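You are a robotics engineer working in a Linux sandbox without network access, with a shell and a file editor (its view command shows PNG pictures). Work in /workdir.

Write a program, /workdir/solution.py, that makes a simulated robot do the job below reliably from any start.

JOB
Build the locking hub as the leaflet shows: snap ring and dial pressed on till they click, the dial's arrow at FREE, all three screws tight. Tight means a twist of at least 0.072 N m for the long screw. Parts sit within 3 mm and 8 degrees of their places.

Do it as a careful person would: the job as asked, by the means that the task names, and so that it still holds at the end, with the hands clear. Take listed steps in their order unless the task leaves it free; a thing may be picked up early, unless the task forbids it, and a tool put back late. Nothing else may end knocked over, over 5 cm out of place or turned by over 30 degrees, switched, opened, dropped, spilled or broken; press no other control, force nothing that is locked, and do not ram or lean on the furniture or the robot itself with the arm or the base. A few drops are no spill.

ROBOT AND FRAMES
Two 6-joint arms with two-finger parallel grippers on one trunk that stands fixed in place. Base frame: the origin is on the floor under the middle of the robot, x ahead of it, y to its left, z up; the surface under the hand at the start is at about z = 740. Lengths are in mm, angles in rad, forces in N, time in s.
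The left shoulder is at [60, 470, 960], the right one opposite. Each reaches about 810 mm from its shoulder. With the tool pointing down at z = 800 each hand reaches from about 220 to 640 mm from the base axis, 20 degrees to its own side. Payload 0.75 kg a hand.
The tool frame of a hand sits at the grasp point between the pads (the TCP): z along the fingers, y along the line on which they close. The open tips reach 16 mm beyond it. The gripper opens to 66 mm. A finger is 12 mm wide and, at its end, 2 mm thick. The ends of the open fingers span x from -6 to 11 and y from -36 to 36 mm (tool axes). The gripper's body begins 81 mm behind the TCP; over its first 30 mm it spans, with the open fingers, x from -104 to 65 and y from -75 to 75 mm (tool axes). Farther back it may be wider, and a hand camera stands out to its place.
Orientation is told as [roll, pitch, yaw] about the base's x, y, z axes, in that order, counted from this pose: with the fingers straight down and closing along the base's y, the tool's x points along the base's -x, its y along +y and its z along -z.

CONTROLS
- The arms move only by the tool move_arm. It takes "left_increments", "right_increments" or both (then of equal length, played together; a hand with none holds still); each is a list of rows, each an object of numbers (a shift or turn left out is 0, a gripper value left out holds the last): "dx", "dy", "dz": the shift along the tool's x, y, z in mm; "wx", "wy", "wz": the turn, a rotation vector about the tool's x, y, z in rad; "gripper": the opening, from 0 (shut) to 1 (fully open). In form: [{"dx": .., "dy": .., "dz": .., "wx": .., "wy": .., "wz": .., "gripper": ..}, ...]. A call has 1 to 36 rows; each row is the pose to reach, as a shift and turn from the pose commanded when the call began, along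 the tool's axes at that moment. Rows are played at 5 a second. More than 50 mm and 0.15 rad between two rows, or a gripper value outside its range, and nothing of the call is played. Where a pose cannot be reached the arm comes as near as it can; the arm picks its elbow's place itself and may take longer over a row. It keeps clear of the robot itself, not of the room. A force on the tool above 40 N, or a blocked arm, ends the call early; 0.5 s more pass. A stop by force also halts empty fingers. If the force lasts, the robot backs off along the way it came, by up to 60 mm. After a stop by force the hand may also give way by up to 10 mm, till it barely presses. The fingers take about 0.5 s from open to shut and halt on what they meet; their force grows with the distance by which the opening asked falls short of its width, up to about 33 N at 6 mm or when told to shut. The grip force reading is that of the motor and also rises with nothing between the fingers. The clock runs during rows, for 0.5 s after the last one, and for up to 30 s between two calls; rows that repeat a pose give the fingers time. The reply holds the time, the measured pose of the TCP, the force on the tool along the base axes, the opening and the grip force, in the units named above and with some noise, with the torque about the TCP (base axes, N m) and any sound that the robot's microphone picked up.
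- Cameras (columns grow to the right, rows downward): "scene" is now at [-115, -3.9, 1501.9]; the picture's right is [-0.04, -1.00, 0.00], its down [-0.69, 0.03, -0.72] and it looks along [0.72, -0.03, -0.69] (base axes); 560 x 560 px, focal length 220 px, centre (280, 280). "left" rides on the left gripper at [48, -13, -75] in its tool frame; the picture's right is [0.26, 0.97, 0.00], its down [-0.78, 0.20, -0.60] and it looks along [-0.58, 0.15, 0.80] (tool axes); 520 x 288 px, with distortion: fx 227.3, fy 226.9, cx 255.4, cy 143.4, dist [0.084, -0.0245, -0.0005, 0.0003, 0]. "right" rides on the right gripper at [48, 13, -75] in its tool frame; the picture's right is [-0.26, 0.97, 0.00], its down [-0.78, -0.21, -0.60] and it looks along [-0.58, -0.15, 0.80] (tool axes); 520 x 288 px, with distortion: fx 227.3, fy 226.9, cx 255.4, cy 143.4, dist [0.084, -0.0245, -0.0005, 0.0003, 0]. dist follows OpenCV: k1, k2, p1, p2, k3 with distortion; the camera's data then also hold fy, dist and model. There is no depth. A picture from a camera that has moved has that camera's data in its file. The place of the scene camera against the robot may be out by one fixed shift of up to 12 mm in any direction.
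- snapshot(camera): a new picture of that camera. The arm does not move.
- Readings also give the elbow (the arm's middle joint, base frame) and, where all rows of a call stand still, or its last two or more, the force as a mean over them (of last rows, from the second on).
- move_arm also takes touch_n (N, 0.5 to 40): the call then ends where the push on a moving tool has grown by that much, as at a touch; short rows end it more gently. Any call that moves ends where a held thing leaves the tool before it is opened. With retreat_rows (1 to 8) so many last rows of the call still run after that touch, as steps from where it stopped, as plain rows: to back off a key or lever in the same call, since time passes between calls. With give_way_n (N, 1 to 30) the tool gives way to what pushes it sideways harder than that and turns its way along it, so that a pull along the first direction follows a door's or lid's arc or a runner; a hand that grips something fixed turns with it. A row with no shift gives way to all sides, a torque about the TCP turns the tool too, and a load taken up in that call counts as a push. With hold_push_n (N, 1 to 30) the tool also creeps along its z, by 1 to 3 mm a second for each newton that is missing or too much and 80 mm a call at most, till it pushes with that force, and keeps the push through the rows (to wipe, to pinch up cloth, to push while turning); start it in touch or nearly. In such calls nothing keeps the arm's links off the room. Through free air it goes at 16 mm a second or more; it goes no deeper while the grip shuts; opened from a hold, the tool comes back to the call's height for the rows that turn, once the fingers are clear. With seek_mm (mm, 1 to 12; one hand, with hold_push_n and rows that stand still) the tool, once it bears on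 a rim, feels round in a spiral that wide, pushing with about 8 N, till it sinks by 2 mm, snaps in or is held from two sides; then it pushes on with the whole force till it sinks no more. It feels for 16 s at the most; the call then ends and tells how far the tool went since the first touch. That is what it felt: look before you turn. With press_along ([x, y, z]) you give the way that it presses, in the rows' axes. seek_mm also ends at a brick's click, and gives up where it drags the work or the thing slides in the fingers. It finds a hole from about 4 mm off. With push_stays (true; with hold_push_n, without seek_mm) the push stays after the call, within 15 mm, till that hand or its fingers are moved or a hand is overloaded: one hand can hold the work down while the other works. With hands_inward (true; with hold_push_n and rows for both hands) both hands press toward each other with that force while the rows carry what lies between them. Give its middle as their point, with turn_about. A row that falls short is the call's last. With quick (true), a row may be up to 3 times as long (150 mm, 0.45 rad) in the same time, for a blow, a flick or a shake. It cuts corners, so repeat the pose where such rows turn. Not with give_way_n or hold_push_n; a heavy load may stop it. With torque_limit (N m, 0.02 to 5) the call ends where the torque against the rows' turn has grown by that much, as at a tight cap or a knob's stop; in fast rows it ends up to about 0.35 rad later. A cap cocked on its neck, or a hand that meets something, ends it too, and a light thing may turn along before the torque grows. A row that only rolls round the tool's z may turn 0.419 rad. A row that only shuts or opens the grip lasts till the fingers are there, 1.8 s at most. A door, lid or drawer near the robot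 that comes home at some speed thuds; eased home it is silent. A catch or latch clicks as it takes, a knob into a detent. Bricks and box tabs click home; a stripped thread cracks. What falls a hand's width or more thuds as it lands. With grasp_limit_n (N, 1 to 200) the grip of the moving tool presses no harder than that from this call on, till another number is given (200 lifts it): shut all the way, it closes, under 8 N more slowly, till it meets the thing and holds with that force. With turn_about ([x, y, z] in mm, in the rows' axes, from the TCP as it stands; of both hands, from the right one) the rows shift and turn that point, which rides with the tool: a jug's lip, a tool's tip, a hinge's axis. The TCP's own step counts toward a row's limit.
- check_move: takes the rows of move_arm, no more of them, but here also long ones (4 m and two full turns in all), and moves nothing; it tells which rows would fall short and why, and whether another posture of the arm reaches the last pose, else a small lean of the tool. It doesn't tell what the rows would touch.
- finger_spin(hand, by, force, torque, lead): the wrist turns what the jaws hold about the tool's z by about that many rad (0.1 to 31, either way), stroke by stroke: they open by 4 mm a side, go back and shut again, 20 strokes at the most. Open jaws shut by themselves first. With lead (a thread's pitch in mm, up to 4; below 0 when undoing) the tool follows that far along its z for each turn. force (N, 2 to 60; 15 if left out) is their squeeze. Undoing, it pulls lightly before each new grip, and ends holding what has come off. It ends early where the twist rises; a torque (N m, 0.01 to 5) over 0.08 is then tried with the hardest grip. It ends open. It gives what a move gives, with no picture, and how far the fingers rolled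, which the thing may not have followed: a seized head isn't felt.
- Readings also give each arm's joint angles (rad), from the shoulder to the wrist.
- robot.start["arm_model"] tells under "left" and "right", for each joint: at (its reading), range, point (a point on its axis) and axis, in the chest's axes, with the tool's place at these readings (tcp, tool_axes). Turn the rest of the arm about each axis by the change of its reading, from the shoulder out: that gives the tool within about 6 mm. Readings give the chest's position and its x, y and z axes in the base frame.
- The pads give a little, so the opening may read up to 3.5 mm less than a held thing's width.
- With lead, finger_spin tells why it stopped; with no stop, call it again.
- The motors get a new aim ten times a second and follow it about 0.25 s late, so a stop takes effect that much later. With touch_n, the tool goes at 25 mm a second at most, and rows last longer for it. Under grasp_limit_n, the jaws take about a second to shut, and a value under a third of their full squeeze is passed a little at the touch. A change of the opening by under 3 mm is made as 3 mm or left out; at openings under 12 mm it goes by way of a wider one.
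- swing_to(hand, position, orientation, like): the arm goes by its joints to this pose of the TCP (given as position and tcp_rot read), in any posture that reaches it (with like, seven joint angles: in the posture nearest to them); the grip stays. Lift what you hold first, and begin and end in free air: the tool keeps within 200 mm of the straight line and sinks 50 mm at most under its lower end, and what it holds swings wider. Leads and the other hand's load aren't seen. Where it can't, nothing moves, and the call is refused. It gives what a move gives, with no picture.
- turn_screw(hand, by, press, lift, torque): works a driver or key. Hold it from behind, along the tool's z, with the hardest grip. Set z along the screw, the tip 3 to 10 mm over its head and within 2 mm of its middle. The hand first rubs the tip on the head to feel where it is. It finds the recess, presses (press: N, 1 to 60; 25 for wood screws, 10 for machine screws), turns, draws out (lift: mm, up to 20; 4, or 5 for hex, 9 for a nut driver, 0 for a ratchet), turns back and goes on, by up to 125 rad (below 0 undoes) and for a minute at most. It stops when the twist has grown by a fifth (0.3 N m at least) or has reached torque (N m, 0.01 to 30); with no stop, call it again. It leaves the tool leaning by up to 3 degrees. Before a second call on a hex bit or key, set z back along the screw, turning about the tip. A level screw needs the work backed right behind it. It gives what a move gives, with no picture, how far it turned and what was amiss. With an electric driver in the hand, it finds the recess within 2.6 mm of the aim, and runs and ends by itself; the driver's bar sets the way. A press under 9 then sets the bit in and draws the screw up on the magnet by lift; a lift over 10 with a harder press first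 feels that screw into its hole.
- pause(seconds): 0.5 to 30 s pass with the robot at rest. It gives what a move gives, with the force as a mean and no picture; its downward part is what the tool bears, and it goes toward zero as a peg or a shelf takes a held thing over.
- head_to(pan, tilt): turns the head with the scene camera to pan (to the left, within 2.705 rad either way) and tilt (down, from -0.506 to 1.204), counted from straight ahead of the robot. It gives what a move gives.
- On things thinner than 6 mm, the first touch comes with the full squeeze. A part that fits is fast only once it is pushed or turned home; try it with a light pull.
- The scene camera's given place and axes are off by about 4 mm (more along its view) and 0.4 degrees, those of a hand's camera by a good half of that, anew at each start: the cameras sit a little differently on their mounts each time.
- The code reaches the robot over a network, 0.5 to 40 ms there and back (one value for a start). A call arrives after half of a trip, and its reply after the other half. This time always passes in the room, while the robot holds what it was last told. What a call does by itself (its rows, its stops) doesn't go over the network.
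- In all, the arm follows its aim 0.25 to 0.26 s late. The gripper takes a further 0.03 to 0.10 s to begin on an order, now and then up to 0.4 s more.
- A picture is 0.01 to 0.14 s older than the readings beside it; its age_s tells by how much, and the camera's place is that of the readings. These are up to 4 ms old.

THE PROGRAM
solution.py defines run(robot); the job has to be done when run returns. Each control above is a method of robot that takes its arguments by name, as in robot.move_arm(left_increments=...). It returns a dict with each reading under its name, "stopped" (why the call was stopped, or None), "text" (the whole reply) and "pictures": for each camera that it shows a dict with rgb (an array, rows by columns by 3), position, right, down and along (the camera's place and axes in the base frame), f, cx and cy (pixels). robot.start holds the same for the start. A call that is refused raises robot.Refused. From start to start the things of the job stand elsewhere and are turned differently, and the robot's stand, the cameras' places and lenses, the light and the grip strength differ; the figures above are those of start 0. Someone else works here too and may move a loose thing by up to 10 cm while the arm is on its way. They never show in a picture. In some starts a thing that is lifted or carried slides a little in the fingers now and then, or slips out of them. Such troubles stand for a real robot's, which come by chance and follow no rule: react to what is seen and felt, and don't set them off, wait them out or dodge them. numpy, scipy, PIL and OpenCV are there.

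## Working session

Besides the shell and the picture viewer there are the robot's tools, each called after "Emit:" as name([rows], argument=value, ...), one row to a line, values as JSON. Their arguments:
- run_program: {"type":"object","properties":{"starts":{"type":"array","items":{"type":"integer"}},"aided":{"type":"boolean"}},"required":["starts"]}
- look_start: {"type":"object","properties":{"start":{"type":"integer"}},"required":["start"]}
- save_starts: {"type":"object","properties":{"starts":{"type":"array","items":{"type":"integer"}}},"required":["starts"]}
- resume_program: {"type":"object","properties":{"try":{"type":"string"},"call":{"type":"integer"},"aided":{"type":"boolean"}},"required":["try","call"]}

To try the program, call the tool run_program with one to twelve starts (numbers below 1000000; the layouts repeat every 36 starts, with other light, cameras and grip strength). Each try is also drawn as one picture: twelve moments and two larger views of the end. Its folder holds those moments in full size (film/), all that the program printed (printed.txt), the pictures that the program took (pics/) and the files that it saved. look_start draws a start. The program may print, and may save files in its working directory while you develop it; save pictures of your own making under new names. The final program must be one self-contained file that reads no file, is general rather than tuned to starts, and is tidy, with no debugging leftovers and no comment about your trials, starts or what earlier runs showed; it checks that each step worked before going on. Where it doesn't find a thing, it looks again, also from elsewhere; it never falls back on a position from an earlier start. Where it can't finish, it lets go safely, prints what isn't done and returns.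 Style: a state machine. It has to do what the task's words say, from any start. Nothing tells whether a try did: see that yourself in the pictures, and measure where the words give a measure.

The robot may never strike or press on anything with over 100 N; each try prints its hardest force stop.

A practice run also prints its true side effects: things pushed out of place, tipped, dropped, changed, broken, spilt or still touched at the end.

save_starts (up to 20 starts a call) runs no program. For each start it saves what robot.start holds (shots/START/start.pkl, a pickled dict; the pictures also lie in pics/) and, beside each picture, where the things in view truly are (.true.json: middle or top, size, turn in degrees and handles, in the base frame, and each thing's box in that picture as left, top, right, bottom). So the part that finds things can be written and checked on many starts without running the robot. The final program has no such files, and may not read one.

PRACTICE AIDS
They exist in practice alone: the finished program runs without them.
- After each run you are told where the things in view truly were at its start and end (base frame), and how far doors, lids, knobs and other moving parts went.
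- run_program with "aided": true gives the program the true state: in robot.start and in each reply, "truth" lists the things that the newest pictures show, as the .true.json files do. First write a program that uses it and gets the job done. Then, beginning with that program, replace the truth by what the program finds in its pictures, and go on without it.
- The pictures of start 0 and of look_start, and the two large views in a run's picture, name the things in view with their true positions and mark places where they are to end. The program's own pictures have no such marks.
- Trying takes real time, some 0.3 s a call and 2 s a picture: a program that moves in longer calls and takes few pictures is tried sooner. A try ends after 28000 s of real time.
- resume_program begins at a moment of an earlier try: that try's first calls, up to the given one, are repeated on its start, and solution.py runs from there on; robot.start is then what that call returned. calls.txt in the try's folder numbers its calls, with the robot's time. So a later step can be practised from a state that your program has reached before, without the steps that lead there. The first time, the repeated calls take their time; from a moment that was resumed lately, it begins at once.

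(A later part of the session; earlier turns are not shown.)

```bash
cd /workdir; cat src/c_arm.py src/f_plan.py
```

```text
# ---------------------------------------------------------------- arms

OPENING = 66.0
ROW_KEYS = ("dx", "dy", "dz", "wx", "wy", "wz")
FRICTION = np.array([0.0022, 0.014, 0.006, 0.002, 0.003, 0.003])
REVERSAL = np.array([0.0008, 0.004, 0.002, 0.0015, 0.0015, 0.0015])
STICKING = np.array([0.004, 0.018, 0.015, 0.012, 0.015])
OUT_OF_REACH = "out of reach"
PINCH = np.array([3.0, 0.0, 14.0])


class Trouble(Exception):
    """A step did not work out."""


class Arm(Chain):
    """Drives one arm to true poses.

    Each joint trails its motor's aim by a band of friction, so the aim leads in the way that the joint is
    to go. What is left of the miss after a free move goes into `command`, the pose believed commanded.
    """

    def __init__(self, robot, side):
        super().__init__(side)
        self.robot, self.side = robot, side
        self.mount, self.blank = nominal_mount(self.sign), None
        self.way = np.zeros(6)
        self.held, self.partner, self.heard = None, None, False
        self.rest = pose([300, -400 * self.sign, 980], tool_axes(0.2 * self.sign, 0))
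        self.read(robot.start)
        self.goal = self.q.copy()
        self.command = self.nominal(self.q)

    def read(self, reply):
        roll, pitch, yaw = reply[self.side + "_tcp_rot"]
        self.q = self.solve(pose(reply[self.side + "_position"], rot_z(yaw) @ rot_y(pitch) @ rot_x(roll) @ TOOL_DOWN))
        self.tool = self.true_pose(self.q)
        self.width = float(reply[self.side + "_gripper_width"])
        self.squeeze = float(reply[self.side + "_finger_force"])
        self.force = np.array(reply[self.side + "_wrist_force"], float)
        self.reply = reply
        self.heard |= any(line.startswith("heard") and ("snap" in line or "click" in line)
                          for line in reply["text"].splitlines())

    def rows(self, poses):
        """Poses as rows, whose turns run on past half a circle."""
        steps = [np.zeros(6)]
        for T in poses:
            step = untwist(inv(self.command) @ T)
            other_way = np.r_[step[:3], step[3:] - 2 * np.pi * unit(step[3:])]
            steps.append(min((step, other_way), key=lambda row: norm((row - steps[-1])[3:])))
        return [dict(zip(ROW_KEYS, map(float, step))) for step in steps[1:]]

    def can_follow(self, path):
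        """Whether the robot finds a list of joint readings in reach, and clear of itself."""
        rows = self.rows([self.nominal(q) for q in path[::-1 - len(path) // 36][::-1]])
        return "fall short" not in self.robot.check_move(**{self.side + "_increments": rows})["text"]

    def play(self, aims, opening=None, **options):
        """Plays poses as rows; tells why they were stopped, if they were."""
        poses = [self.command]
        for T in aims:
            step = untwist(inv(poses[-1]) @ T)
            n = int(np.ceil(max(norm(step[:3]) / 47.0, norm(step[3:]) / 0.14, 1e-6)))
            poses += [poses[-1] @ twist(step * k / n) for k in range(1, n)] + [T]
        for first in range(1, len(poses), 36):
            chunk = poses[first:first + 36]
            rows = self.rows(chunk)
            if opening is not None:
                rows[0]["gripper"] = float(np.clip(opening / OPENING, 0, 1))
            self.read(self.robot.move_arm(**{self.side + "_increments": rows}, **options))
            self.partner.read(self.reply)
            self.command = chunk[-1]
            stopped = self.reply["stopped"] or "as far as the arm can" in self.reply["text"] and OUT_OF_REACH
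            if stopped:
                self.goal, self.command = self.q.copy(), self.nominal(self.q)
                return stopped
        return None

    def follow(self, path, opening=None, free=True, **options):
        """Runs through a list of joint readings. `free` tells that the tool touches nothing at the end."""
        aims, last = [], self.q if free else self.goal
        for q in path:
            turning = np.where(np.sign(q - last) == self.way, True, abs(q - last) > REVERSAL)
            self.way, last = np.where(turning, np.sign(q - last), self.way), np.where(turning, q, last)
            aims.append(self.nominal(q + FRICTION * self.way))
        self.goal = path[-1]
        stopped = self.play(aims, opening, **options)
        if free and not stopped:
            here, wanted = self.nominal(self.q), self.nominal(self.goal)
            shift, turn = here[:3, 3] - wanted[:3, 3], rot_log(here[:3, :3] @ wanted[:3, :3].T)
            shift = np.clip(shift * (0.5 + 0.5 * abs(shift) / (abs(shift) + 3.0)), -8.0, 8.0)
            turn *= 0.4 + 0.5 * norm(turn) / (norm(turn) + 0.02)
            self.command = pose(self.command[:3, 3] + shift, rot_exp(turn) @ self.command[:3, :3])
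        return stopped

    def line_path(self, start, end, speed):
        """Joint readings along a straight line, `speed` mm apart at most."""
        shift, turn = end[:3, 3] - start[:3, 3], rot_log(start[:3, :3].T @ end[:3, :3])
        n = int(np.ceil(max(norm(shift), 300.0 * norm(turn)) / speed - 1e-6))
        return [self.joints(pose(start[:3, 3] + shift * k / n, start[:3, :3] @ rot_exp(turn * k / n)))
                for k in range(1, n + 1)]

    @staticmethod
    def joint_path(start, end, speed=42.0):
        """Joint readings from one posture to another, easing in and out."""
        n = int(np.ceil((abs(end - start) * [650, 650, 450, 300, 350, 300]).max() / speed)) + 2
        steps = np.cumsum(np.minimum(np.minimum(np.arange(1, n + 1), np.arange(n, 0, -1)), 3.0))
        return [start + (end - start) * s / steps[-1] for s in steps]

    def line(self, T, speed=20.0, opening=None, free=True, **options):
        path = self.line_path(self.tool if free else self.true_pose(self.goal), T, speed)
        return self.follow(path or [self.joints(T)], opening, free, **options)

    def miss(self, T, point):
        """By how much a point that rides on the tool is off the place where pose T would put it."""
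        return apply(self.tool, point) - apply(T, point)

    def lead_in(self, T, point, drop, up):
        """A move of the joints that ends at a pose, coming down with a slight turn so that none of them sticks."""
        centre, turns = apply(T, point), [rot_exp(0.03 * unit(np.array(v) - 1.0)) for v in np.ndindex(3, 3, 3)]
        starts = np.array([pose(centre + up * drop + R @ (T[:3, 3] - centre), R @ T[:3, :3]) for R in turns])
        moves = self.joints(T) - np.array([self.joints(S) for S in starts])
        slip = np.minimum(abs(moves[:, :5]) / STICKING, 1.3)
        overreach = np.maximum(self.stretch(starts) - FULL_STRETCH - 3.0, 0)
        return moves[(slip.min(1) + 0.2 * slip.mean(1) - overreach).argmax()]

    def approach(self, T, point, within, short=3.0, drop=14.0, up=UP):
        """Comes down toward a pose, again and again till a point of the tool stops close over its place.

        Gives the joint readings on this way as a function of the height over the pose.
        """
        q, move = self.joints(T), self.lead_in(T, point, drop, up)

        def way(height):
            return q - move * height / drop

        for k in range(6):
            if self.follow([way(1.1 * drop)] * 3 + [way(height) for height in np.linspace(drop, short, 6)[1:]]):
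                raise Trouble("the hand met something on its way down")
            miss = self.miss(self.true_pose(self.goal), point)
            if norm(miss[:2]) < within + 0.1 * k and abs(miss[2]) < 1.0 + 0.3 * k:
                break
        say('   approach', k, miss @ rot_z(self.azimuth(T[:3, 3])))
        return way

    def sink(self, T, point, until, most):
        """Goes down over a pose till a point of the tool is `until` over its place, or `most` N move it no farther."""
        height, push = self.miss(T, point)[2], 0.0
        while height > until and push <= most:
            if push:
                stopped = self.press(shifted(T, UP * (height - 1.0)), point, -UP * push, rows=2)
            else:
                stopped = self.line(shifted(T, UP * max(height - 6.0, until - 3.0)), 2.5, free=False)
            before, height = height, self.miss(T, point)[2]
            say('    push %.0f' % push, self.miss(T, point) @ rot_z(self.azimuth(T[:3, 3])), 'F', np.round(self.force @ rot_z(self.azimuth(T[:3, 3]))), 'w', self.width, extra(self.reply)[:80])
            if stopped:
                break
            push = max(push - 3.0, 0.0) if before - height > (0.7 if push else 2.5) else push + 3.0
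        return height

    def relax(self):
        """Takes the load off the tool where it stands."""
        self.press(self.tool, PINCH, [0, 0, 0], rows=2)

    def rise(self, by):
        if self.line(self.raised(self.tool, self.tool[2, 3] + by), 6.0):
            raise Trouble("the hand did not come up freely")

    def press(self, T, point, force, torque=(0, 0, 0), rows=1, **options):
        """Aims at a pose, and beyond it by as much as gives this load at a point of the tool and no other."""
        self.goal = self.joints(T)
        lead = FRICTION * self.way + self.strain(self.goal, point, np.array(force, float), np.array(torque, float))
        start, aim = self.solve(self.command), self.goal + lead
        return self.play([self.nominal(start + (aim - start) * k / rows) for k in range(1, rows + 1)], **options)

    def sweep(self, poses, point, force, **options):
        """Runs through poses while a point of the tool bears on something with this force."""
        aims = []
        for q in map(self.joints, poses):
            strain = self.strain(q, point, force, np.zeros(3))
            self.way, self.goal = np.sign(np.where(abs(q - self.goal) > REVERSAL, q - self.goal, strain)), q
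            aims.append(self.nominal(q + strain + FRICTION * self.way * np.where(self.way * strain < 0, 0.6, 1.0)))
        return self.play(aims, **options)

    def draw(self, T, point, shift, push):
        """Draws a point of the tool, which bears down on something, from pose T by a level shift, as gently as it goes."""
        start, way, gone, pull = apply(self.tool, point), unit(shift), 0.0, 0.5
        while gone < norm(shift) and pull < 1.5 * push:
            ahead = shifted(T, way * (gone + 1.0) + UP * (self.miss(T, point)[2] - 1.0))
            if self.sweep([ahead] * 2, point, way * pull - UP * push):
                break
            before, gone = gone, way @ (apply(self.tool, point) - start)
            pull += 0.4 * (gone - before < 0.5)
            say('    step pull %.1f gone %.1f of %.1f' % (pull, gone, norm(shift)), apply(self.tool, point) - start)

    def unwind(self):
        """If the wrist is straight, flipped or wound up, lifts the hand and swings the arm to its rest."""
        q = np.delete(self.reply[self.side + "_joint angles"], 2)
        if q[4] < 0.1 or abs(q[[3, 5]]).max() > 2.97:
            self.swing_to(np.clip(q - [0, 0.3, 0, 0, 0, 0], -2.97, 2.97))
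            self.swing_to(self.joints(self.rest))

    def swing_to(self, q):
        T = self.nominal(q)
        angles = Rotation.from_matrix(T[:3, :3] @ TOOL_DOWN).as_euler("xyz")
        self.read(self.robot.swing_to(hand=self.side, position=T[:3, 3].tolist(), orientation=angles.tolist(),
                                      like=np.insert(q, 2, 0).tolist()))
        self.goal, self.command = q, T

    def grip(self, opening, rows=3, **options):
        return self.play([self.command] * rows, opening, **options)

    def set_trim(self, trim):
        self.trim = twist(untwist(trim))
        self.tool = self.true_pose(self.q)

    def holds(self):
        """Whether the part that was taken is still between the fingers; a screw may have slid from its head to its shank."""
        if not self.held or self.squeeze < 4.0 or self.width < 2.5:
            return False
        return abs(self.width - self.held.width) < (5.0 if self.held.part.shape is SCREW else 2.0 + 0.1 * self.held.width)

    def sees(self, T, P):
        """Which points the camera would see past the open fingers from pose T."""
        return self.blank.clear(self.blank.pixels(apply(inv(T @ self.mount), P)))

    def hulls(self):
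        """The corners of the fingers' pieces, and of those of the hand behind them."""
        fingers = [points for hull in FINGER_HULLS for points in on_fingers(hull, self.width)]
        return [apply(self.tool, points) for points in fingers + HAND_HULLS]

    def learn_camera(self):
        """Measures how the camera sits on the hand, by the open fingers in its picture."""
        score, mount = fit_mount(self.robot.snapshot(camera=self.side)["pictures"][self.side], self.sign, self.width)
        say('mount', self.side, round(score, 2))
        if score > 0.5:
            self.mount = mount
        self.blank = self.look()
        return score > 0.5

    def look(self, *others):
        """A picture from the hand's camera, with its own fingers and these other hands masked."""
        picture = Picture(self.robot.snapshot(camera=self.side)["pictures"][self.side], self.tool @ self.mount, self.side)
        for hull in self.hulls()[:-len(HAND_HULLS)] + [hull for other in others for hull in other.hulls()]:
            picture.cover(hull)
        return picture


# ---------------------------------------------------------------- room and grips

HEADINGS = np.radians(np.arange(0, 360, 10))
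LEANS = np.array([0.0, 0.1, 0.2, 0.28, 0.35, 0.42, 0.48, 0.54, 0.6, 0.66, 0.72, 0.78, 0.86, 0.94])
SLANTS = (-0.68, -0.6, -0.53, 0.0, 0.3, 0.55, 0.8, 0.88, 0.95)
TURNS = np.array([pose(R=rot_z(turn)) for turn in HEADINGS])
SWING_STEP = 0.06

# Points on the hand and its wrist, each with the room that it needs.
FINGER_POINTS = np.array([[x, y, 17.6 - s, 0.5 + 0.06 * s] for s in (0, 4, 9, 15, 23, 33, 45, 60, 80)
                          for x in np.linspace(-1.5 - 0.36 * s, 8.3 + 0.2 * s, 3)
                          for y in (0.09 * s, min(2 + 0.4 * s, 24.0))])
BODY_POINTS = np.array([[x, y, -81, 5] for x in (-30, 0, 30) for y in np.arange(-75, 76, 15)]
                       + [[x, y, z, 4] for x, z in ((57, -68), (70, -85)) for y in (-27, -13, 0, 13, 27)]
                       + [[x, y, -81, 5] for x in (-104, -80, -55) for y in (-30, 0, 30)]
                       + [[0, 0, z, 42] for z in (-130, -165, -200)], float)
SIGHT_LINE = np.array([[48 - 45 * t, y * (1 - t), -75 + 89 * t, 2.0] for t in np.arange(0.15, 0.8, 0.08) for y in (-13, 13)])
PAD = np.array([[x, 0, 18.2 - 0.122 * (8.3 - x) - s] for s in np.arange(0, 9, 0.5)
                for x in np.linspace(-1.5 - 0.36 * s, 8.3 + 0.2 * s, 21)])


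def hand_points(opening):
    fingers = [np.c_[points, FINGER_POINTS[:, 3]] for points in on_fingers(FINGER_POINTS[:, :3], opening)]
    return np.vstack([*fingers, BODY_POINTS])


def bulk(arm, opening=0.0):
    """Points on a hand and on what it holds, each with the room that it needs."""
    points = [hand_points(max(arm.width, opening))]
    if arm.held:
        hull = arm.held.part.hull(arm.held.pose)
        points.append(np.c_[np.vstack([hull, (hull[::2] + hull[1::2]) / 2]), np.full(36, 2.0)])
    return np.vstack(points)


def apart(T, points, other):
    """The room that is left between a hand at poses T and the other hand."""
    P, others = carry(T, points), bulk(other)
    room = (cdist(P.reshape(-1, 3), apply(other.tool, others[:, :3])) - others[:, 3]).min(1)
    return (room.reshape(P.shape[:-1]) - points[:, 3]).min(-1)


def block(T, top, radius=0.0, half=(0, 0)):
    """Something that stands on the table: a box with rounded corners, or a cylinder."""
    return np.array([T[0, 3], T[1, 3], yaw_of(T), half[0], half[1], radius, top])


def gaps(P, blocks):
    """The distances from points to blocks; below zero inside."""
    x, y, yaw, half_x, half_y, radius, top = np.array(blocks).T
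    dx, dy = P[..., :1] - x, P[..., 1:2] - y
    u = abs(dx * np.cos(yaw) + dy * np.sin(yaw)) - half_x
    v = abs(dy * np.cos(yaw) - dx * np.sin(yaw)) - half_y
    side = np.hypot(np.maximum(u, 0), np.maximum(v, 0)) + np.minimum(np.maximum(u, v), 0) - radius
    over = P[..., 2:3] - top
    return np.hypot(np.maximum(side, 0), np.maximum(over, 0)) + np.minimum(np.maximum(side, over), 0)


def clearance(T, points, blocks):
    """The room that is left round the hand at poses T."""
    blocks = np.array(blocks)
    near = gaps(T[..., :3, 3].reshape(-1, 3), blocks).min(0)
    return (gaps(carry(T, points), blocks[near <= max(160.0, near.min())]).min(-1) - points[:, 3]).min(-1)


def pinch_pose(place, heading, lean):
    """The tool's pose with the lowest few millimetres of the pads round a place, and their ends level with it."""
    pad = PAD @ tool_axes(0, lean).T
    lowest = pad[:, 2].min()
    middle = pad[pad[:, 2] < lowest + 4.0, 0].mean()
    return pose(place - rot_z(heading) @ [middle, 0, lowest], tool_axes(heading, lean))


def grip_pose(part, heading, lean, side=1):
    """The tool's pose in the frame of a part that stands."""
    return pinch_pose(rot_z(heading) @ [0, side * part.aside, part.low], heading, lean)


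def lying_grips(part, T):
    """The tool's poses in the frame of a rod that lies at T: near its upper end, with the fingertips just off the ground."""
    place = apply(T, [0, 0, part.height - (6.5 if part.shape is PIN else 11.0)]) - UP * (part.radius - 0.8)
    along = np.arctan2(T[1, 2], T[0, 2])
    return inv(T) @ np.array([pinch_pose(place, along + turn, lean) for turn in (0, np.pi) for lean in SLANTS])


def tips_height(T):
    """The height at which the fingertips end, in the frame that the tool's pose is given in."""
    return apply(T, PAD)[:, 2].min()


def fingertip(R):
    """The point of the tool with which the shut fingers touch a level face."""
    heights = PAD @ R[2]
    return PAD[heights < heights.min() + 0.8].mean(0)


def swing(arm, T, grip, give=0.0):
    """The tool's poses as it turns clockwise about a part that it holds upright, or tipped by up to `give` to reach."""
    azimuth = arm.azimuth(T[:3, 3])
    turns = azimuth - heading_of(T @ grip) + np.arange(2.4, -2.4, -SWING_STEP)
    places = np.array([T @ pose(R=rot_z(turn)) for turn in turns])
    tips = np.clip((arm.stretch(places @ grip) - EASY_STRETCH) / 180.0, 0, give)
    places[:, :3, :3] = Rotation.from_rotvec(np.outer(tips, polar(1.0, azimuth - np.pi / 2))).as_matrix() @ places[:, :3, :3]
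    return places @ grip


def all_grips(part):
    """A part's grips, by heading and then by side and lean, what each is worth in itself, and which can lift it."""
    sides = (1, -1) if part.aside else (1,)
    grips = np.array([[grip_pose(part, heading, lean, side) for side in sides for lean in LEANS] for heading in HEADINGS])
    allowed = np.where(abs(wrap(HEADINGS, np.pi)) >= part.avoid, 0.0, -9.0)
    leans = np.tile(LEANS, len(sides))
    cost = 0.5 * np.minimum(leans / part.steep, 1) ** 2 + 3.0 * np.maximum(leans - 0.72, 0) * (leans <= part.steep)
    return grips, allowed[:, None] - cost, leans <= part.steep


def ease(arm, T, lift, points, blocks, close=()):
    """How comfortable working poses are, from 0 up to 2, or -1 where they will not do.

    The hand has to reach `lift` mm higher too. It should have room to `blocks`, and a clear view past them,
    and must not touch those in `close`.
    """
    slack = np.minimum(arm.slack(T), arm.slack(shifted(T, UP * lift)) + 3.0)
    value, reached = np.full(slack.shape, -1.0), slack >= 0
    if reached.any():
        T = T[reached]
        room = np.where(clearance(T, points, close) < 0, -1.0, clearance(T, points, blocks))
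        comfort = np.sqrt(np.clip(slack[reached] / 28.0, 0, 1)) + np.sqrt(np.clip(room / 10.0, 0, 1))
        value[reached] = np.where(room < 0, -1.0, comfort * np.where(clearance(T, SIGHT_LINE, blocks) < 0, 0.6, 1.0))
    return value


def longest_arc(arm, poses, points, blocks, slack):
    """The longest run of these poses that an arm can pass through."""
    runs, count = ndimage.label((arm.slack(poses) > slack) & (clearance(poses, points, blocks) > 0))
    return max([poses[runs == k + 1] for k in range(count)], key=len, default=poses[:0])


class Clutter(Thing):
    """Blocks, as something that hides other things in a picture."""

    def __init__(self, blocks):
        super().__init__(self, np.eye(4))
        self.blocks = np.array(blocks)

    def hides(self, P, eye):
        near = self.blocks[gaps(P.mean(0), self.blocks) < 140] if len(P) else []
        if not len(near):
            return np.zeros(len(P), bool)
        return gaps(P[:, None] + unit(eye - P)[:, None] * np.arange(1.4, 9.0, 0.6)[:, None] ** 2, near).min((1, 2)) < -1


def viewpoints(arm, target, distance, blocks, leans=(0.0, 0.15, 0.3, 0.45, 0.6, 0.75)):
    """Poses from which the hand's camera sees a point just beyond the open fingers, with their headings."""
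    sight = unit(np.array([-17.0, 0.0, 50.0]) - arm.mount[:3, 3])
    points, views = hand_points(OPENING), []
    for lean in leans:
        for turn in np.arange(-1.2, 1.21, 0.2):
            R = tool_axes(arm.azimuth(target) + turn, lean)
            T = pose(target - R @ (arm.mount[:3, 3] + distance * sight), R)
            if arm.slack(T) > 6 and clearance(T, points, blocks) > 12:
                views.append((turn, lean, T))
    return views


def watch_pose(arm, R, target, distance, blocks):
    """The pose with these axes from which the camera sees a point between the fingers, backed off till there is room."""
    sight = unit(np.array([10.0, 0.0, 52.0]) - arm.mount[:3, 3])
    T, points = pose(target - R @ (arm.mount[:3, 3] + distance * sight), R), hand_points(OPENING)
    for _ in range(30):
        if clearance(T, points, blocks) > 8:
            break
        T = shifted(T, UP * 2 - 2 * R[:, 2])
    return arm.raised(T, 0)
```

```bash
cd /workdir; cat src/e_shapes.py src/d_fit.py
```

```text
# ---------------------------------------------------------------- the parts of the hub
#
# A part's frame lies in the middle of its underside, with its axes as the base's once it is fitted.
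# The base's frame lies in the middle of the flange's top.

FLANGE = 770.0
BOLT_CIRCLE = 37.5
FULL_RUN = 14 * np.pi
SCREW_PLACES = [polar(BOLT_CIRCLE, np.radians(a)) for a in (0, 130, -130)]
PIN_PLACES = [polar(BOLT_CIRCLE, np.radians(a)) for a in (45, -45)]
ARROW = [(1.55, -12.2), (1.55, 7.7), (4.5, 7.7), (0, 20.1), (-4.5, 7.7), (-1.55, 7.7), (-1.55, -12.2), (1.55, -12.2)]


def holes(radius, z, places):
    return [circle(radius, z, LIGHT, place, hole=True) for place in places]


def tabs(inner, outer, half, z, tone, hole=False):
    """The outline of two lugs or keyways, to the left and to the right."""
    corners = np.array([(half, inner), (half, outer), (-half, outer), (-half, inner)])
    return [rim(side * corners, z, tone, 1.0, hole) for side in (1, -1)]


def between_tabs(edges):
    return edges[abs(edges[:, 0]) > 5.5]


def ring(outer, inner, height, tone, bevel):
    return Shape(walls=[Wall(polygon(outer), 0, height, tone, bevel),
                        Wall(polygon(inner), 0, height, tone + 0.5 * LIGHT, bevel, brow=LIGHT, hole=True)],
                 tubes=[tube(outer - 1, 0.5, height - 0.5, inner + 0.8)])


BASE = Shape([*holes(2.45, 0, SCREW_PLACES), *holes(4.05, 0, PIN_PLACES), circle(6.75, 33.1, ANY),
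              *[circle(5.1, -18.2, LIGHT, corner) for corner in rectangle(46.35, 58.4)[:4]]],
             [Wall(rectangle(58.6, 70.75), -29, -22, DARK, 0.4, step=4.0),
              Wall(polygon(48.05), -22, 0, ANY, 0.0, foot=False, brow=ANY)],
             [tube(47.0, -22, -0.5), tube(9.5, 0, 24), tube(7.5, 0, 32)])
PIN = Shape(walls=[Wall(polygon(3.95, n=28), 0, 26, DARK, 0.7)], tubes=[tube(3.3, 0.8, 25.2)])
WASHER = ring(19.0, 11.5, 4, YELLOW, 0.35)
GEAR = Shape([rim([polar(11.65, k * np.pi / 3 + np.pi / 6)[:2] for k in range(7)], 20, LIGHT, 1.5, hole=True)],
             [Wall(polygon(18.65), 0, 20, DARK, 0.5)], [tube(17.5, 0.6, 19.4, 12.5)])
SNAP_RING = ring(14.0, 8.45, 6, YELLOW, 0.3)
SPRING = Shape(walls=[Wall(polygon(24.35), 0.5, 26, BLUE, 0.0), Wall(polygon(20.4), 0.5, 26, BLUE, 0.0, hole=True)],
               tubes=[tube(23.5, 1, 25, 21.5)])
BODY = Shape([circle(44.9, 34, LIGHT), between_tabs(circle(30.1, 34, LIGHT, hole=True)), *holes(2.95, 34, SCREW_PLACES),
              *holes(3.95, 34, PIN_PLACES), *tabs(31.5, 35.05, 3.95, 34, LIGHT, hole=True)],
             [Wall(polygon(45.05), 0, 34, ANY, 0.5, top=False)], [tube(44.2, 0.6, 33.5, 30.8)])
CLUTCH = Shape(walls=[Wall(polygon(29.5), 0.8, 14, YELLOW, 0.0),
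                      *[Wall(rectangle(3.6, 2.9, (0, y)), 0.8, 14, YELLOW, 0.0, step=1.5) for y in (-30.9, 30.9)]],
               tubes=[tube(28.9, 1.2, 13.6, 18), *[tube(2.8, 1.2, 13.6, centre=(0, y)) for y in (-30.5, 30.5)]])
CAM = Shape([circle(7.0, 25.6, ANY)],
            [Wall(polygon(27.0), 5.6, 14.3, LIGHT), Wall(polygon(6.9), 14.3, 25.6, ANY, foot=False, top=False)],
            [tube(26.3, 6.1, 13.8), tube(6.3, 13, 25.1)])
COVER = Shape([circle(7.5, 20, ANY, hole=True), *holes(2.95, 20, SCREW_PLACES), circle(3.0, 20, GREEN, (0, 30.7)),
               circle(3.0, 20, RED, (0, -30.7))],
              [Wall(polygon(45.0), 0.6, 20, DARK, 0.05, brow=ANY)], [tube(44.2, 1.0, 19.5, 8.0)])
SCREW = Shape([circle(2.75, 64, LIGHT, hole=True)],
              [Wall(polygon(4.55, n=30), 60.5, 64, ANY, 0.65, step=1.0), Wall(polygon(2.5), 0, 60, ANY, top=False, step=3.0)],
              [tube(3.85, 60.7, 63.3)])
DIAL = Shape([rim(ARROW, 25, LIGHT, 1.3)],
             [Wall(polygon(26.5), 1.0, 8, RED), Wall(rectangle(6.15, 21.75), 8, 25, RED, 0.4, foot=False)],
             [tube(25.7, 1.5, 7.5), *[tube(5.7, 7, 24.3, centre=(0, y)) for y in np.linspace(-15.5, 15.5, 9)]])

DRIVER = Shape(walls=[Wall(polygon(2.95), 4, 43.5, ANY, foot=False, top=False),
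                      Wall(rounded_square(13.1, 3.0), 43.5, 47.5, YELLOW, 0.8, top=False),
                      Wall(rounded_square(12.1, 3.0), 55.1, 57.6, 0.5 * DARK - YELLOW, 0.0, top=False),
                      Wall(rounded_square(16.3), 66.3, 88, DARK, foot=False, top=False),
                      Wall(rounded_square(16.3), 88, 90.1, YELLOW, 0.0, top=False),
                      Wall(rounded_square(15.6), 90.9, 93, YELLOW, 0.0, foot=False)],
               tubes=[tube(11.2, 44, 66), tube(15.1, 66, 90.5), tube(2.3, 4, 43)])
BOARD = Shape(holes(4.2, 18, [(-35.4, 69.6), (35.4, 69.6)]), [Wall(rectangle(75.5, 100.8), 0, 12, YELLOW, step=12.0)])
HOLDER = Shape(walls=[Wall(rectangle(30, 69.3), 0, 12, YELLOW, step=4.0),
                      Wall(rectangle(14, 59), 12, 51, YELLOW, foot=False, brow=LIGHT, step=4.0)],
               tubes=[tube(13, 12, 50, centre=(0, y)) for y in np.linspace(-46, 46, 9)])


class Part(Thing):
    """A loose part, how it is gripped, and where it goes. Its pose is where it was last seen.

    period: the turn after which it looks the same (0 if round). span: its width between the fingers.
    aside: how far from its axis the fingers close. low: how far above its underside the fingertips end.
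    avoid: how far the fingers must keep round from its lugs or keyways. steep: the most lean that it is lifted with.
    mate: the shape that it is aimed by. nose: how far above its underside it meets that.
    play, sway: how far off its mate's axis, and how far tilted, it may be when it is lowered.
    give: how far it may be tipped to ease the arm's reach.
    entry, free, seat: how high over the flange it meets its mate, is let go, and is at home.
    push: the most force that it is lowered with. force: the most that it is pressed home with, if it has to be.
    cross: how the recess of a screw, or the driver's bit, was seen to be turned. fitting: the move that fitted it.
    """

    def __init__(self, name, shape, radius, height, span, low, entry, free, seat, period=0.0, aside=0.0, avoid=0.0,
                 steep=1.0, place=(0, 0), mate=BASE, nose=0.0, play=1.7, sway=0.12, squeeze=200.0, spare=7.0, push=3.0,
                 force=0.0, give=0.0):
        super().__init__(shape, None)
        self.name, self.radius, self.height, self.period, self.mate = name, radius, height, period, mate
        self.span, self.low, self.aside, self.avoid, self.steep, self.squeeze = span, low, aside, avoid, steep, squeeze
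        self.entry, self.free, self.seat, self.play, self.push, self.force = entry, free, seat, play, push, force
        self.opening, self.lowest, self.nose, self.sway = min(span + 2 * spare, OPENING), low, pose(UP * nose), sway
        self.home, self.rod, self.give = pose([place[0], place[1], seat]), height > 3 * radius, give
        self.presses, self.coaxed, self.dropped, self.leads, self.doubted = 0, 0, False, [], []
        self.cross, self.fitting = None, None

    def hull(self, T):
        return apply(T, [polar(self.radius, a, z) for a in np.arange(12) * np.pi / 6 for z in (0, self.height)])

    def leans(self, T):
        return not self.rod and tilt_of(T) > 0.1

    def attitudes(self):
        """The axes that it may have at rest: standing, and, if it is a thin rod, lying."""
        turns = np.arange(12 if self.shape is PIN else 24) * np.pi / 12
        return [[np.eye(3)], [rot_z(turn) @ rot_y(np.pi / 2) for turn in turns]][:1 + (self.radius < 10)]

    def laid(self, R, place):
        """Its pose when it rests with these axes, with its middle over a place."""
        hull = self.hull(pose(R=R))
        return pose(place - np.r_[hull.mean(0)[:2], hull[:, 2].min()], R)


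class Screw(Part):
    """owed: the turning that the fingers still have to give it. missed: how often they found no hold on it.

    tries: how often the driver has been set on it.
    """

    def __init__(self, place):
        super().__init__("long screw", SCREW, 4.6, 64, 9.2, 57.5, 54, 4, -6, place=place, mate=COVER, push=6.0)
        self.owed, self.missed, self.tries, self.tight = FULL_RUN, 0, 0, False

    def prospect(self, places):
        """Of the poses through which a driver can sweep clockwise, the best to begin with, after its odds.

        Every other try follows one that may have turned the screw, so that the recess's turn is not known.
        """
        doubts = np.linspace(0, 1.35, 7) if self.tries % 2 else np.linspace(-0.28, 0.12, 7)
        idle = (yaw_of(places)[:, None] - self.cross + doubts) % (np.pi / 2)
        left = SWING_STEP * np.arange(len(places), 0, -1)[:, None] - idle
        odds = np.clip(left / 0.85, 0, 1).mean(1) * (1 - 4 * tilt_of(places)) - 0.1 * idle.mean(1) + 0.02 * left.mean(1)
        return best_of(zip(odds, places))


def list_parts():
    """The parts in the leaflet's order."""
    return [*[Part("dowel pin", PIN, 4, 26, 8, 15, 0, -8, -11, place=place, play=1.8, push=13.0, force=33.0)
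              for place in PIN_PLACES],
            Part("bronze thrust washer", WASHER, 19, 4, 38, -2.5, 24, 5, 0, sway=0.3),
            Part("drive gear", GEAR, 19, 20, 38, 8, 33, 6, 4, period=np.pi / 3, push=6.0),
            Part("snap ring", SNAP_RING, 14, 6, 28, -0.5, 33, 27.5, 25, sway=0.3, force=36.0),
            Part("return spring", SPRING, 24.5, 26, 49, 15, 26, 2, 0, play=4.0, squeeze=12.0),
            Part("hub body", BODY, 45, 34, 15, 22, 15, 5, 0, period=2 * np.pi, aside=37.2, avoid=0.45),
            Part("clutch ring", CLUTCH, 33.5, 14, 59, 7.5, 34, 28.5, 26, period=np.pi, avoid=0.45),
            Part("nylon cam", CAM, 27, 26, 14, 16, 40, 36, 35),
            Part("hub cover", COVER, 45, 20, 40.5, 13, 49, 49, 34, period=2 * np.pi, aside=25.0, steep=0.36, spare=3.0,
                 mate=CAM, nose=17.0, play=0.9, sway=0.25),
            *map(Screw, SCREW_PLACES),
            Part("hub dial", DIAL, 26.5, 25, 53, 2.5, 63, 57, 54, period=2 * np.pi, mate=COVER, play=3.0, spare=6.0, force=36.0)]


def make_driver():
    return Part("stubby screwdriver", DRIVER, 18, 95, 34, 72, 60, 59.5, 56, period=np.pi / 2, give=0.07)


# ---------------------------------------------------------------- shapes and their fitting
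#
# An edge sample is a row of four vectors: its point, the direction of the edge, the direction that
# leads off the face that it bounds, and the tone by which that face stands out from what is beside it.

def polygon(radius, centre=(0, 0), n=None):
    """Corners that run anticlockwise round a circle and close on the first."""
    n = n or int(np.clip(2.6 * radius, 16, 110))
    angles = np.arange(n + 1) * 2 * np.pi / n
    return np.c_[np.cos(angles), np.sin(angles)] * radius / np.cos(np.pi / n) + centre[:2]


def rounded_square(half, power=2.7):
    corners = unit(polygon(18.0))
    return corners * half / (abs(corners) ** power).sum(1, keepdims=True) ** (1 / power)


def rectangle(half_x, half_y, centre=(0, 0)):
    return np.array([[1, 1], [-1, 1], [-1, -1], [1, -1], [1, 1]]) * [half_x, half_y] + np.array(centre, float)


def segment(a, b, out, tone, n):
    a, b = np.array(a, float), np.array(b, float)
    t = (np.arange(n)[:, None] + 0.5) / n
    return np.c_[a + t * (b - a), np.tile(np.r_[unit(b - a), out, tone], (n, 1))]


def rim(corners, z, tone, step=2.0, hole=False):
    """Level edges through corners that run anticlockwise round a face, or round a hole in it."""
    corners = np.c_[np.array(corners, float), np.full(len(corners), z)]
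    return np.vstack([segment(a, b, unit(np.cross(b - a, -UP if hole else UP)), tone, max(1, int(norm(b - a) / step)))
                      for a, b in zip(corners, corners[1:])])


def circle(radius, z, tone, centre=(0, 0), hole=False):
    return rim(polygon(radius, centre), z, tone, hole=hole)


def tube(outer, z0, z1, inner=0.0, centre=(0, 0)):
    return np.array([centre[0], centre[1], outer, inner, z0, z1], float)


class Wall:
    """An upright wall round a convex solid or a bore. Which of its edges show depends on the eye."""

    def __init__(self, corners, z0, z1, tone, bevel=0.3, foot=True, top=True, brow=None, hole=False, step=2.0):
        self.corners, self.z0, self.z1, self.tone, self.hole, self.step = corners, z0, z1, tone, hole, step
        self.rims = []
        for wanted, z, way in ((foot, z0, -1), (top, z1, 1)):
            edges = rim(corners, z, tone, step, hole)
            edges[:, :3] -= bevel * (edges[:, 6:9] + way * UP)
            self.rims += [(edges, z, way)] * wanted
        if brow is not None:
            edges = rim(corners, z1, brow, step, hole)
            edges[:, :3] -= 2 * bevel * edges[:, 6:9]
            self.rims.append((edges, z1, -1))

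    def outline(self, eye):
        found = [edges[(((eye - edges[:, :3]) * edges[:, 6:9]).sum(1) > 0) != ((eye[2] - z) * way > 0)]
                 for edges, z, way in self.rims]
        to = self.corners[:-1] - eye[:2]
        middle = to.mean(0)
        bearing = np.arctan2(to @ [-middle[1], middle[0]], to @ middle)
        if not self.hole and np.ptp(bearing) < 2.2:
            for k, side in ((bearing.argmax(), 1), (bearing.argmin(), -1)):
                found.append(segment([*self.corners[k], self.z0 + 1], [*self.corners[k], self.z1 - 1],
                                     side * unit(np.cross(UP, [*to[k], 0])), self.tone,
                                     int(max(3, 1.5 * (self.z1 - self.z0) / self.step))))
        return found


class Shape:
    """A thing's fixed edges, its walls, and the tubes by which it hides what lies behind it."""

    def __init__(self, edges=(), walls=(), tubes=()):
        self.edges, self.walls, self.tubes = list(edges), list(walls), np.array(tubes).reshape(-1, 6)

    def outline(self, eye):
        edges = np.vstack([np.zeros((0, 12)), *self.edges, *(e for wall in self.walls for e in wall.outline(eye))])
        return edges[~self.hides(edges[:, :3], eye)]

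    def hides(self, P, eye):
        """Which points cannot be seen from the eye."""
        x, y, outer, inner, z0, z1 = self.tubes.T
        ray = unit(eye - P)[:, :, None]
        climb = np.where(abs(ray[:, 2]) < 1e-6, 1e-6, ray[:, 2])
        first, last = np.sort([(z0 - P[:, 2:]) / climb, (z1 - P[:, 2:]) / climb], 0)
        first, u, v = np.maximum(first, 0.5), P[:, :1] - x, P[:, 1:2] - y
        nearest = np.clip(-(u * ray[:, 0] + v * ray[:, 1]) / (1.000001 - climb ** 2), first, last)
        r = [np.hypot(u + t * ray[:, 0], v + t * ray[:, 1]) for t in (nearest, first, last)]
        return ((first < last) & (r[0] < outer) & (np.maximum(r[1], r[2]) > inner)).any(1)


class Thing:
    """A shape at a pose."""

    def __init__(self, shape, pose):
        self.shape, self.pose = shape, pose


def edges_in_view(shape, T, eye, others=()):
    """The edge samples of a shape at pose T that show past other shapes, each given with its pose."""
    edges = shape.outline(apply(inv(T), eye))
    for other, S in others:
        edges = edges[~other.hides(apply(inv(S) @ T, edges[:, :3]), apply(inv(S), eye))]
    return edges


def project_edges(picture, T, edges):
    """Edge samples in a picture, and the directions along and across them. T is in the camera's frame."""
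    P = apply(T, edges[:, :3])
    uv = picture.pixels(P)
    along = unit(picture.pixels(P + 0.1 * edges[:, 3:6] @ T[:3, :3].T) - uv)
    across = np.c_[along[:, 1], -along[:, 0]]
    off_face = picture.pixels(P + 0.1 * edges[:, 6:9] @ T[:3, :3].T) - uv
    return uv, along, across * np.where((off_face * across).sum(1) < 0, -1, 1)[:, None]


def edge_strength(slope, edges):
    """How well slopes of tone (samples, places, channels) agree with what each edge sample expects."""
    unsigned = np.sqrt((slope @ LIGHT) ** 2 + 0.6 * (slope @ BLUE) ** 2)
    return np.where(edges[:, 9:].any(1)[:, None], -np.einsum("nsc,nc->ns", slope, edges[:, 9:]), unsigned)


class Match:
    """The steps in tone that lie across a thing's edge samples in one picture."""

    def __init__(self, picture, T, edges, reach):
        uv, along, across = project_edges(picture, T, edges)
        steps = np.arange(-reach - 1.5, reach + 1.51, 0.5)
        line = uv[:, None] + steps[:, None] * across[:, None]
        profile = sum(sample(picture.tones, line + k * along[:, None]) for k in (-0.8, 0, 0.8)) / 3
        strength = edge_strength(2 * ndimage.gaussian_filter1d(profile, 1.2, axis=1, order=1, mode="nearest"), edges)
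        middle = strength[:, 1:-1]
        peaks = (middle >= strength[:, :-2]) & (middle > strength[:, 2:]) & (middle > 1.5) & picture.clear(line[:, 1:-1])
        merit = np.where(peaks, np.sqrt(abs(middle)) * np.exp(-0.5 * (steps[1:-1] / (0.9 * reach)) ** 2), 0)
        rows, best = np.arange(len(uv)), merit.argmax(1) + 1
        before, peak, after = (strength[rows, best + k] for k in (-1, 0, 1))
        offset = steps[best] + 0.25 * (before - after) / np.minimum(before - 2 * peak + after, -1e-6)
        seen = picture.clear(uv)
        found = seen & (merit.max(1) > 0)
        self.picture, self.seen, self.points, self.across = picture, int(seen.sum()), edges[found, :3], across[found]
        self.targets, self.weights = (uv + across * offset[:, None])[found], np.minimum(peak[found] / 7, 1)

    def weigh(self, T, scale):
        """What the match tells of a small motion of the thing, and where it pulls it."""
        P = apply(T, self.points)
        miss = ((self.targets - self.picture.pixels(P)) * self.across).sum(1)
        gain = self.across * self.picture.focal / P[:, 2:]
        push = np.c_[gain, -(gain * P[:, :2]).sum(1) / P[:, 2]] @ T[:3, :3]
        J = np.c_[push, np.cross(self.points, push)]
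        trust = self.weights / (1 + (miss / scale) ** 2) ** 2
        self.merit = float((np.sqrt(self.weights) / (1 + miss ** 4)).sum())
        return J.T @ (J * trust[:, None]), J.T @ (trust * miss)


def doubt(sigmas, node=None, about=None):
    """The covariance of a pose from its doubts in mm and rad: along its own axes, or those of another frame."""
    A = np.eye(6) if node is None else adjoint(inv(node.pose) @ about)
    return A @ np.diag(np.square(sigmas)) @ A.T


class Fit:
    """Fits things to pictures. Those things and cameras whose doubt is given move; the others stay.

    `riding` names the camera that a thing is carried with. `hiding` lists things that only hide the others.
    """

    def __init__(self, things, pictures, doubts, reaches=(5, 3, 2), starts=(), riding=(), hiding=()):
        self.poses = {node: node.pose for node in (*things, *pictures, *hiding)}
        self.poses.update(starts)
        self.slots = {node: slice(6 * k, 6 * k + 6) for k, node in enumerate(doubts)}
        for reach in reaches:
            views = [(picture, thing, self.visible(thing, picture, (*things, *hiding)))
                     for picture in pictures for thing in things]
            self.matches = {(picture, thing): Match(picture, self.between(picture, thing), edges, reach)
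                            for picture, thing, edges in views if len(edges)}
            for k in range(4):
                self.settle(doubts, dict(riding), max(0.5, 0.35 * reach * 0.7 ** k))

    def between(self, a, b):
        return inv(self.poses[a]) @ self.poses[b]

    def visible(self, thing, picture, others):
        return edges_in_view(thing.shape, self.poses[thing], self.poses[picture][:3, 3],
                             [(other.shape, self.poses[other]) for other in others if other is not thing])

    def settle(self, doubts, riding, scale):
        """One step toward the poses that agree best with the matches and with what was believed."""
        ties = [(*pair, *match.weigh(self.between(*pair), scale)) for pair, match in self.matches.items()]
        for node, covariance in doubts.items():
            carrier, information = riding.get(node), np.linalg.inv(covariance)
            believed = self.poses[carrier] @ inv(carrier.pose) @ node.pose if carrier else node.pose
            ties.append((carrier, node, information, -information @ untwist(inv(believed) @ self.poses[node])))
        self.information, total = np.zeros((6 * len(doubts),) * 2), np.zeros(6 * len(doubts))
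        for a, b, information, pull in ties:
            A = np.zeros((6, len(total)))
            if a in self.slots:
                A[:, self.slots[a]] = -adjoint(self.between(b, a))
            if b in self.slots:
                A[:, self.slots[b]] = np.eye(6)
            self.information += A.T @ information @ A
            total += A.T @ pull
        step = np.linalg.solve(self.information, total)
        for node, slot in self.slots.items():
            self.poses[node] = self.poses[node] @ twist(step[slot])

    def covariance(self, node):
        return np.linalg.inv(self.information)[self.slots[node], self.slots[node]]

    def score(self, *nodes, least=20):
        """The share of the edges in view that were found in their places: of all, of a thing, or in a picture."""
        matches = [match for pair, match in self.matches.items() if all(node in pair for node in nodes)]
        return sum(match.merit for match in matches) / max(sum(match.seen for match in matches), least)


def agreement(shape, picture, T, shifts, hiding=()):
    """How well the outline of a shape at pose T lies on the picture's edges, for each of some shifts."""
    edges = edges_in_view(shape, T, picture.pose[:3, 3], [(other.shape, other.pose) for other in hiding])
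    if not len(edges):
        return np.zeros(len(shifts))
    edges = edges[::1 + len(edges) * len(shifts) // 150000]
    across = project_edges(picture, inv(picture.pose) @ T, edges)[2]
    uv = picture.project(apply(T, edges[:, :3])[:, None] + shifts)
    slope = sample(picture.blurred, uv + across[:, None] / 2) - sample(picture.blurred, uv - across[:, None] / 2)
    clear = picture.clear(uv)
    return (np.clip(edge_strength(slope, edges) / 4, -0.3, 1) * clear).sum(0) / np.maximum(clear.sum(0), len(edges) / 2)


def peaks(shape, picture, guesses, span, count, hiding=()):
    """The likeliest poses of a shape among those that lie within `span` mm beside some guesses."""
    step = max(norm(guesses[0][:3, 3] - picture.pose[:3, 3]) / 150.0, span / 40.0)
    ticks = np.arange(-int(span / step), int(span / step) + 1) * step
    shifts, found = np.array([[x, y, 0.0] for x in ticks for y in ticks]), []
    for guess in guesses:
        value = agreement(shape, picture, guess, shifts, hiding).reshape(len(ticks), -1)
        found += [(value.flat[k], shifted(guess, shifts[k]))
                  for k in np.flatnonzero(value == ndimage.maximum_filter(value, 5))]
    return [T for _, T in sorted(found, key=lambda peak: -peak[0])[:count]]


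def best_turns(shape, pictures, T, period, count=2):
    """The likeliest turns of a shape about its own axis."""
    turns = [T @ pose(R=rot_z(a)) for a in np.arange(0, period, 0.06)]
    merit = [sum(agreement(shape, picture, S, np.zeros((1, 3)))[0] for picture in pictures) for S in turns]
    best = np.flatnonzero(merit == ndimage.maximum_filter1d(merit, 5, mode="wrap"))
    return [turns[k] for k in sorted(best, key=lambda k: -merit[k])[:count]]


def refine(shape, pictures, T, sigmas, reaches=(5, 3, 2), hiding=()):
    """The score and the pose of a shape that is fitted from a guess."""
    thing = Thing(shape, T)
    fit = Fit([thing], pictures, {thing: doubt(sigmas, thing, pose(T[:3, 3]))}, reaches, hiding=hiding)
    return fit.score(), fit.poses[thing]


def spots(shape, pictures, guesses, span, sigmas, period=0.0, tries=3, hiding=()):
    """Poses of a shape near some guesses, the likeliest first; at any turn if its look repeats only after `period`."""
    starts = peaks(shape, pictures[-1], guesses, span, tries, hiding)
    if period:
        centred = [refine(shape, pictures, T, np.r_[sigmas[:5], 1e-3], (4, 2), hiding)[1] for T in starts]
        starts = [S for T in centred for S in best_turns(shape, pictures, T, period)]
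    return ranked((-score, T) for score, T in (refine(shape, pictures, T, sigmas, hiding=hiding) for T in starts))


def spot(shape, pictures, guesses, span, sigmas, period=0.0, tries=3, hiding=()):
    """The score and the pose of a shape near some guesses."""
    return refine(shape, pictures, spots(shape, pictures, guesses, span, sigmas, period, tries, hiding)[0], sigmas, (2,), hiding)


def cross_in(picture, middle):
    """How clearly a picture shows a screw's light cross near a point, and how that is turned."""
    ticks = np.arange(-3.0, 3.1, 0.2)
    centres = middle + np.array([[x, y, 0] for x, y in product(ticks, ticks)])
    rings = np.array([polar(radius, k * np.pi / 16) for radius in (1.5, 1.9, 2.3, 2.7) for k in range(32)])
    tones = sample(picture.tones, picture.project(centres[:, None] + rings)).mean(2).reshape(-1, 4, 32).mean(1)
    waves = np.fft.ifft(tones)[:, 1:16]
    wave = waves[(abs(waves[:, 3]) - 0.3 * np.linalg.norm(waves[:, :3], axis=1)).argmax()]
    return abs(wave[3]) / (norm(abs(wave)) + 1e-6), np.angle(wave[3]) / 4


def fit_mount(data, sign, width):
    """A hand camera's true place on its hand, from the outline of the fingers."""
    near, far, back, outer = FINGER
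    one = [(0.85 * near + 0.15 * far, 0.85 * far + 0.15 * near, [0, -1, 1], 8),
           (0.97 * far + 0.03 * back, back, [-1, -1, 0], 25), (0.95 * near + 0.05 * outer, outer, [1, 0, 0.3], 25)]
    edges = [segment(*on_fingers(np.array([a, b]), width)[k], np.array(out) * [1, side, 1], DARK, n)
             for a, b, out, n in one for k, side in enumerate((1, -1))]
    fingers, picture = Thing(Shape(edges), inv(nominal_mount(sign))), Picture(data, np.eye(4))
    fits = [Fit([fingers], [picture], {fingers: doubt([3, 3, 3, 0.004, 0.004, 0.004])}, (8, 5, 3, 2),
                {fingers: fingers.pose @ pose(3.5 * (np.array(shift) - 1))}) for shift in np.ndindex(3, 3, 3)]
    best = max(fits, key=Fit.score)
    return best.score(), inv(best.poses[fingers])
```

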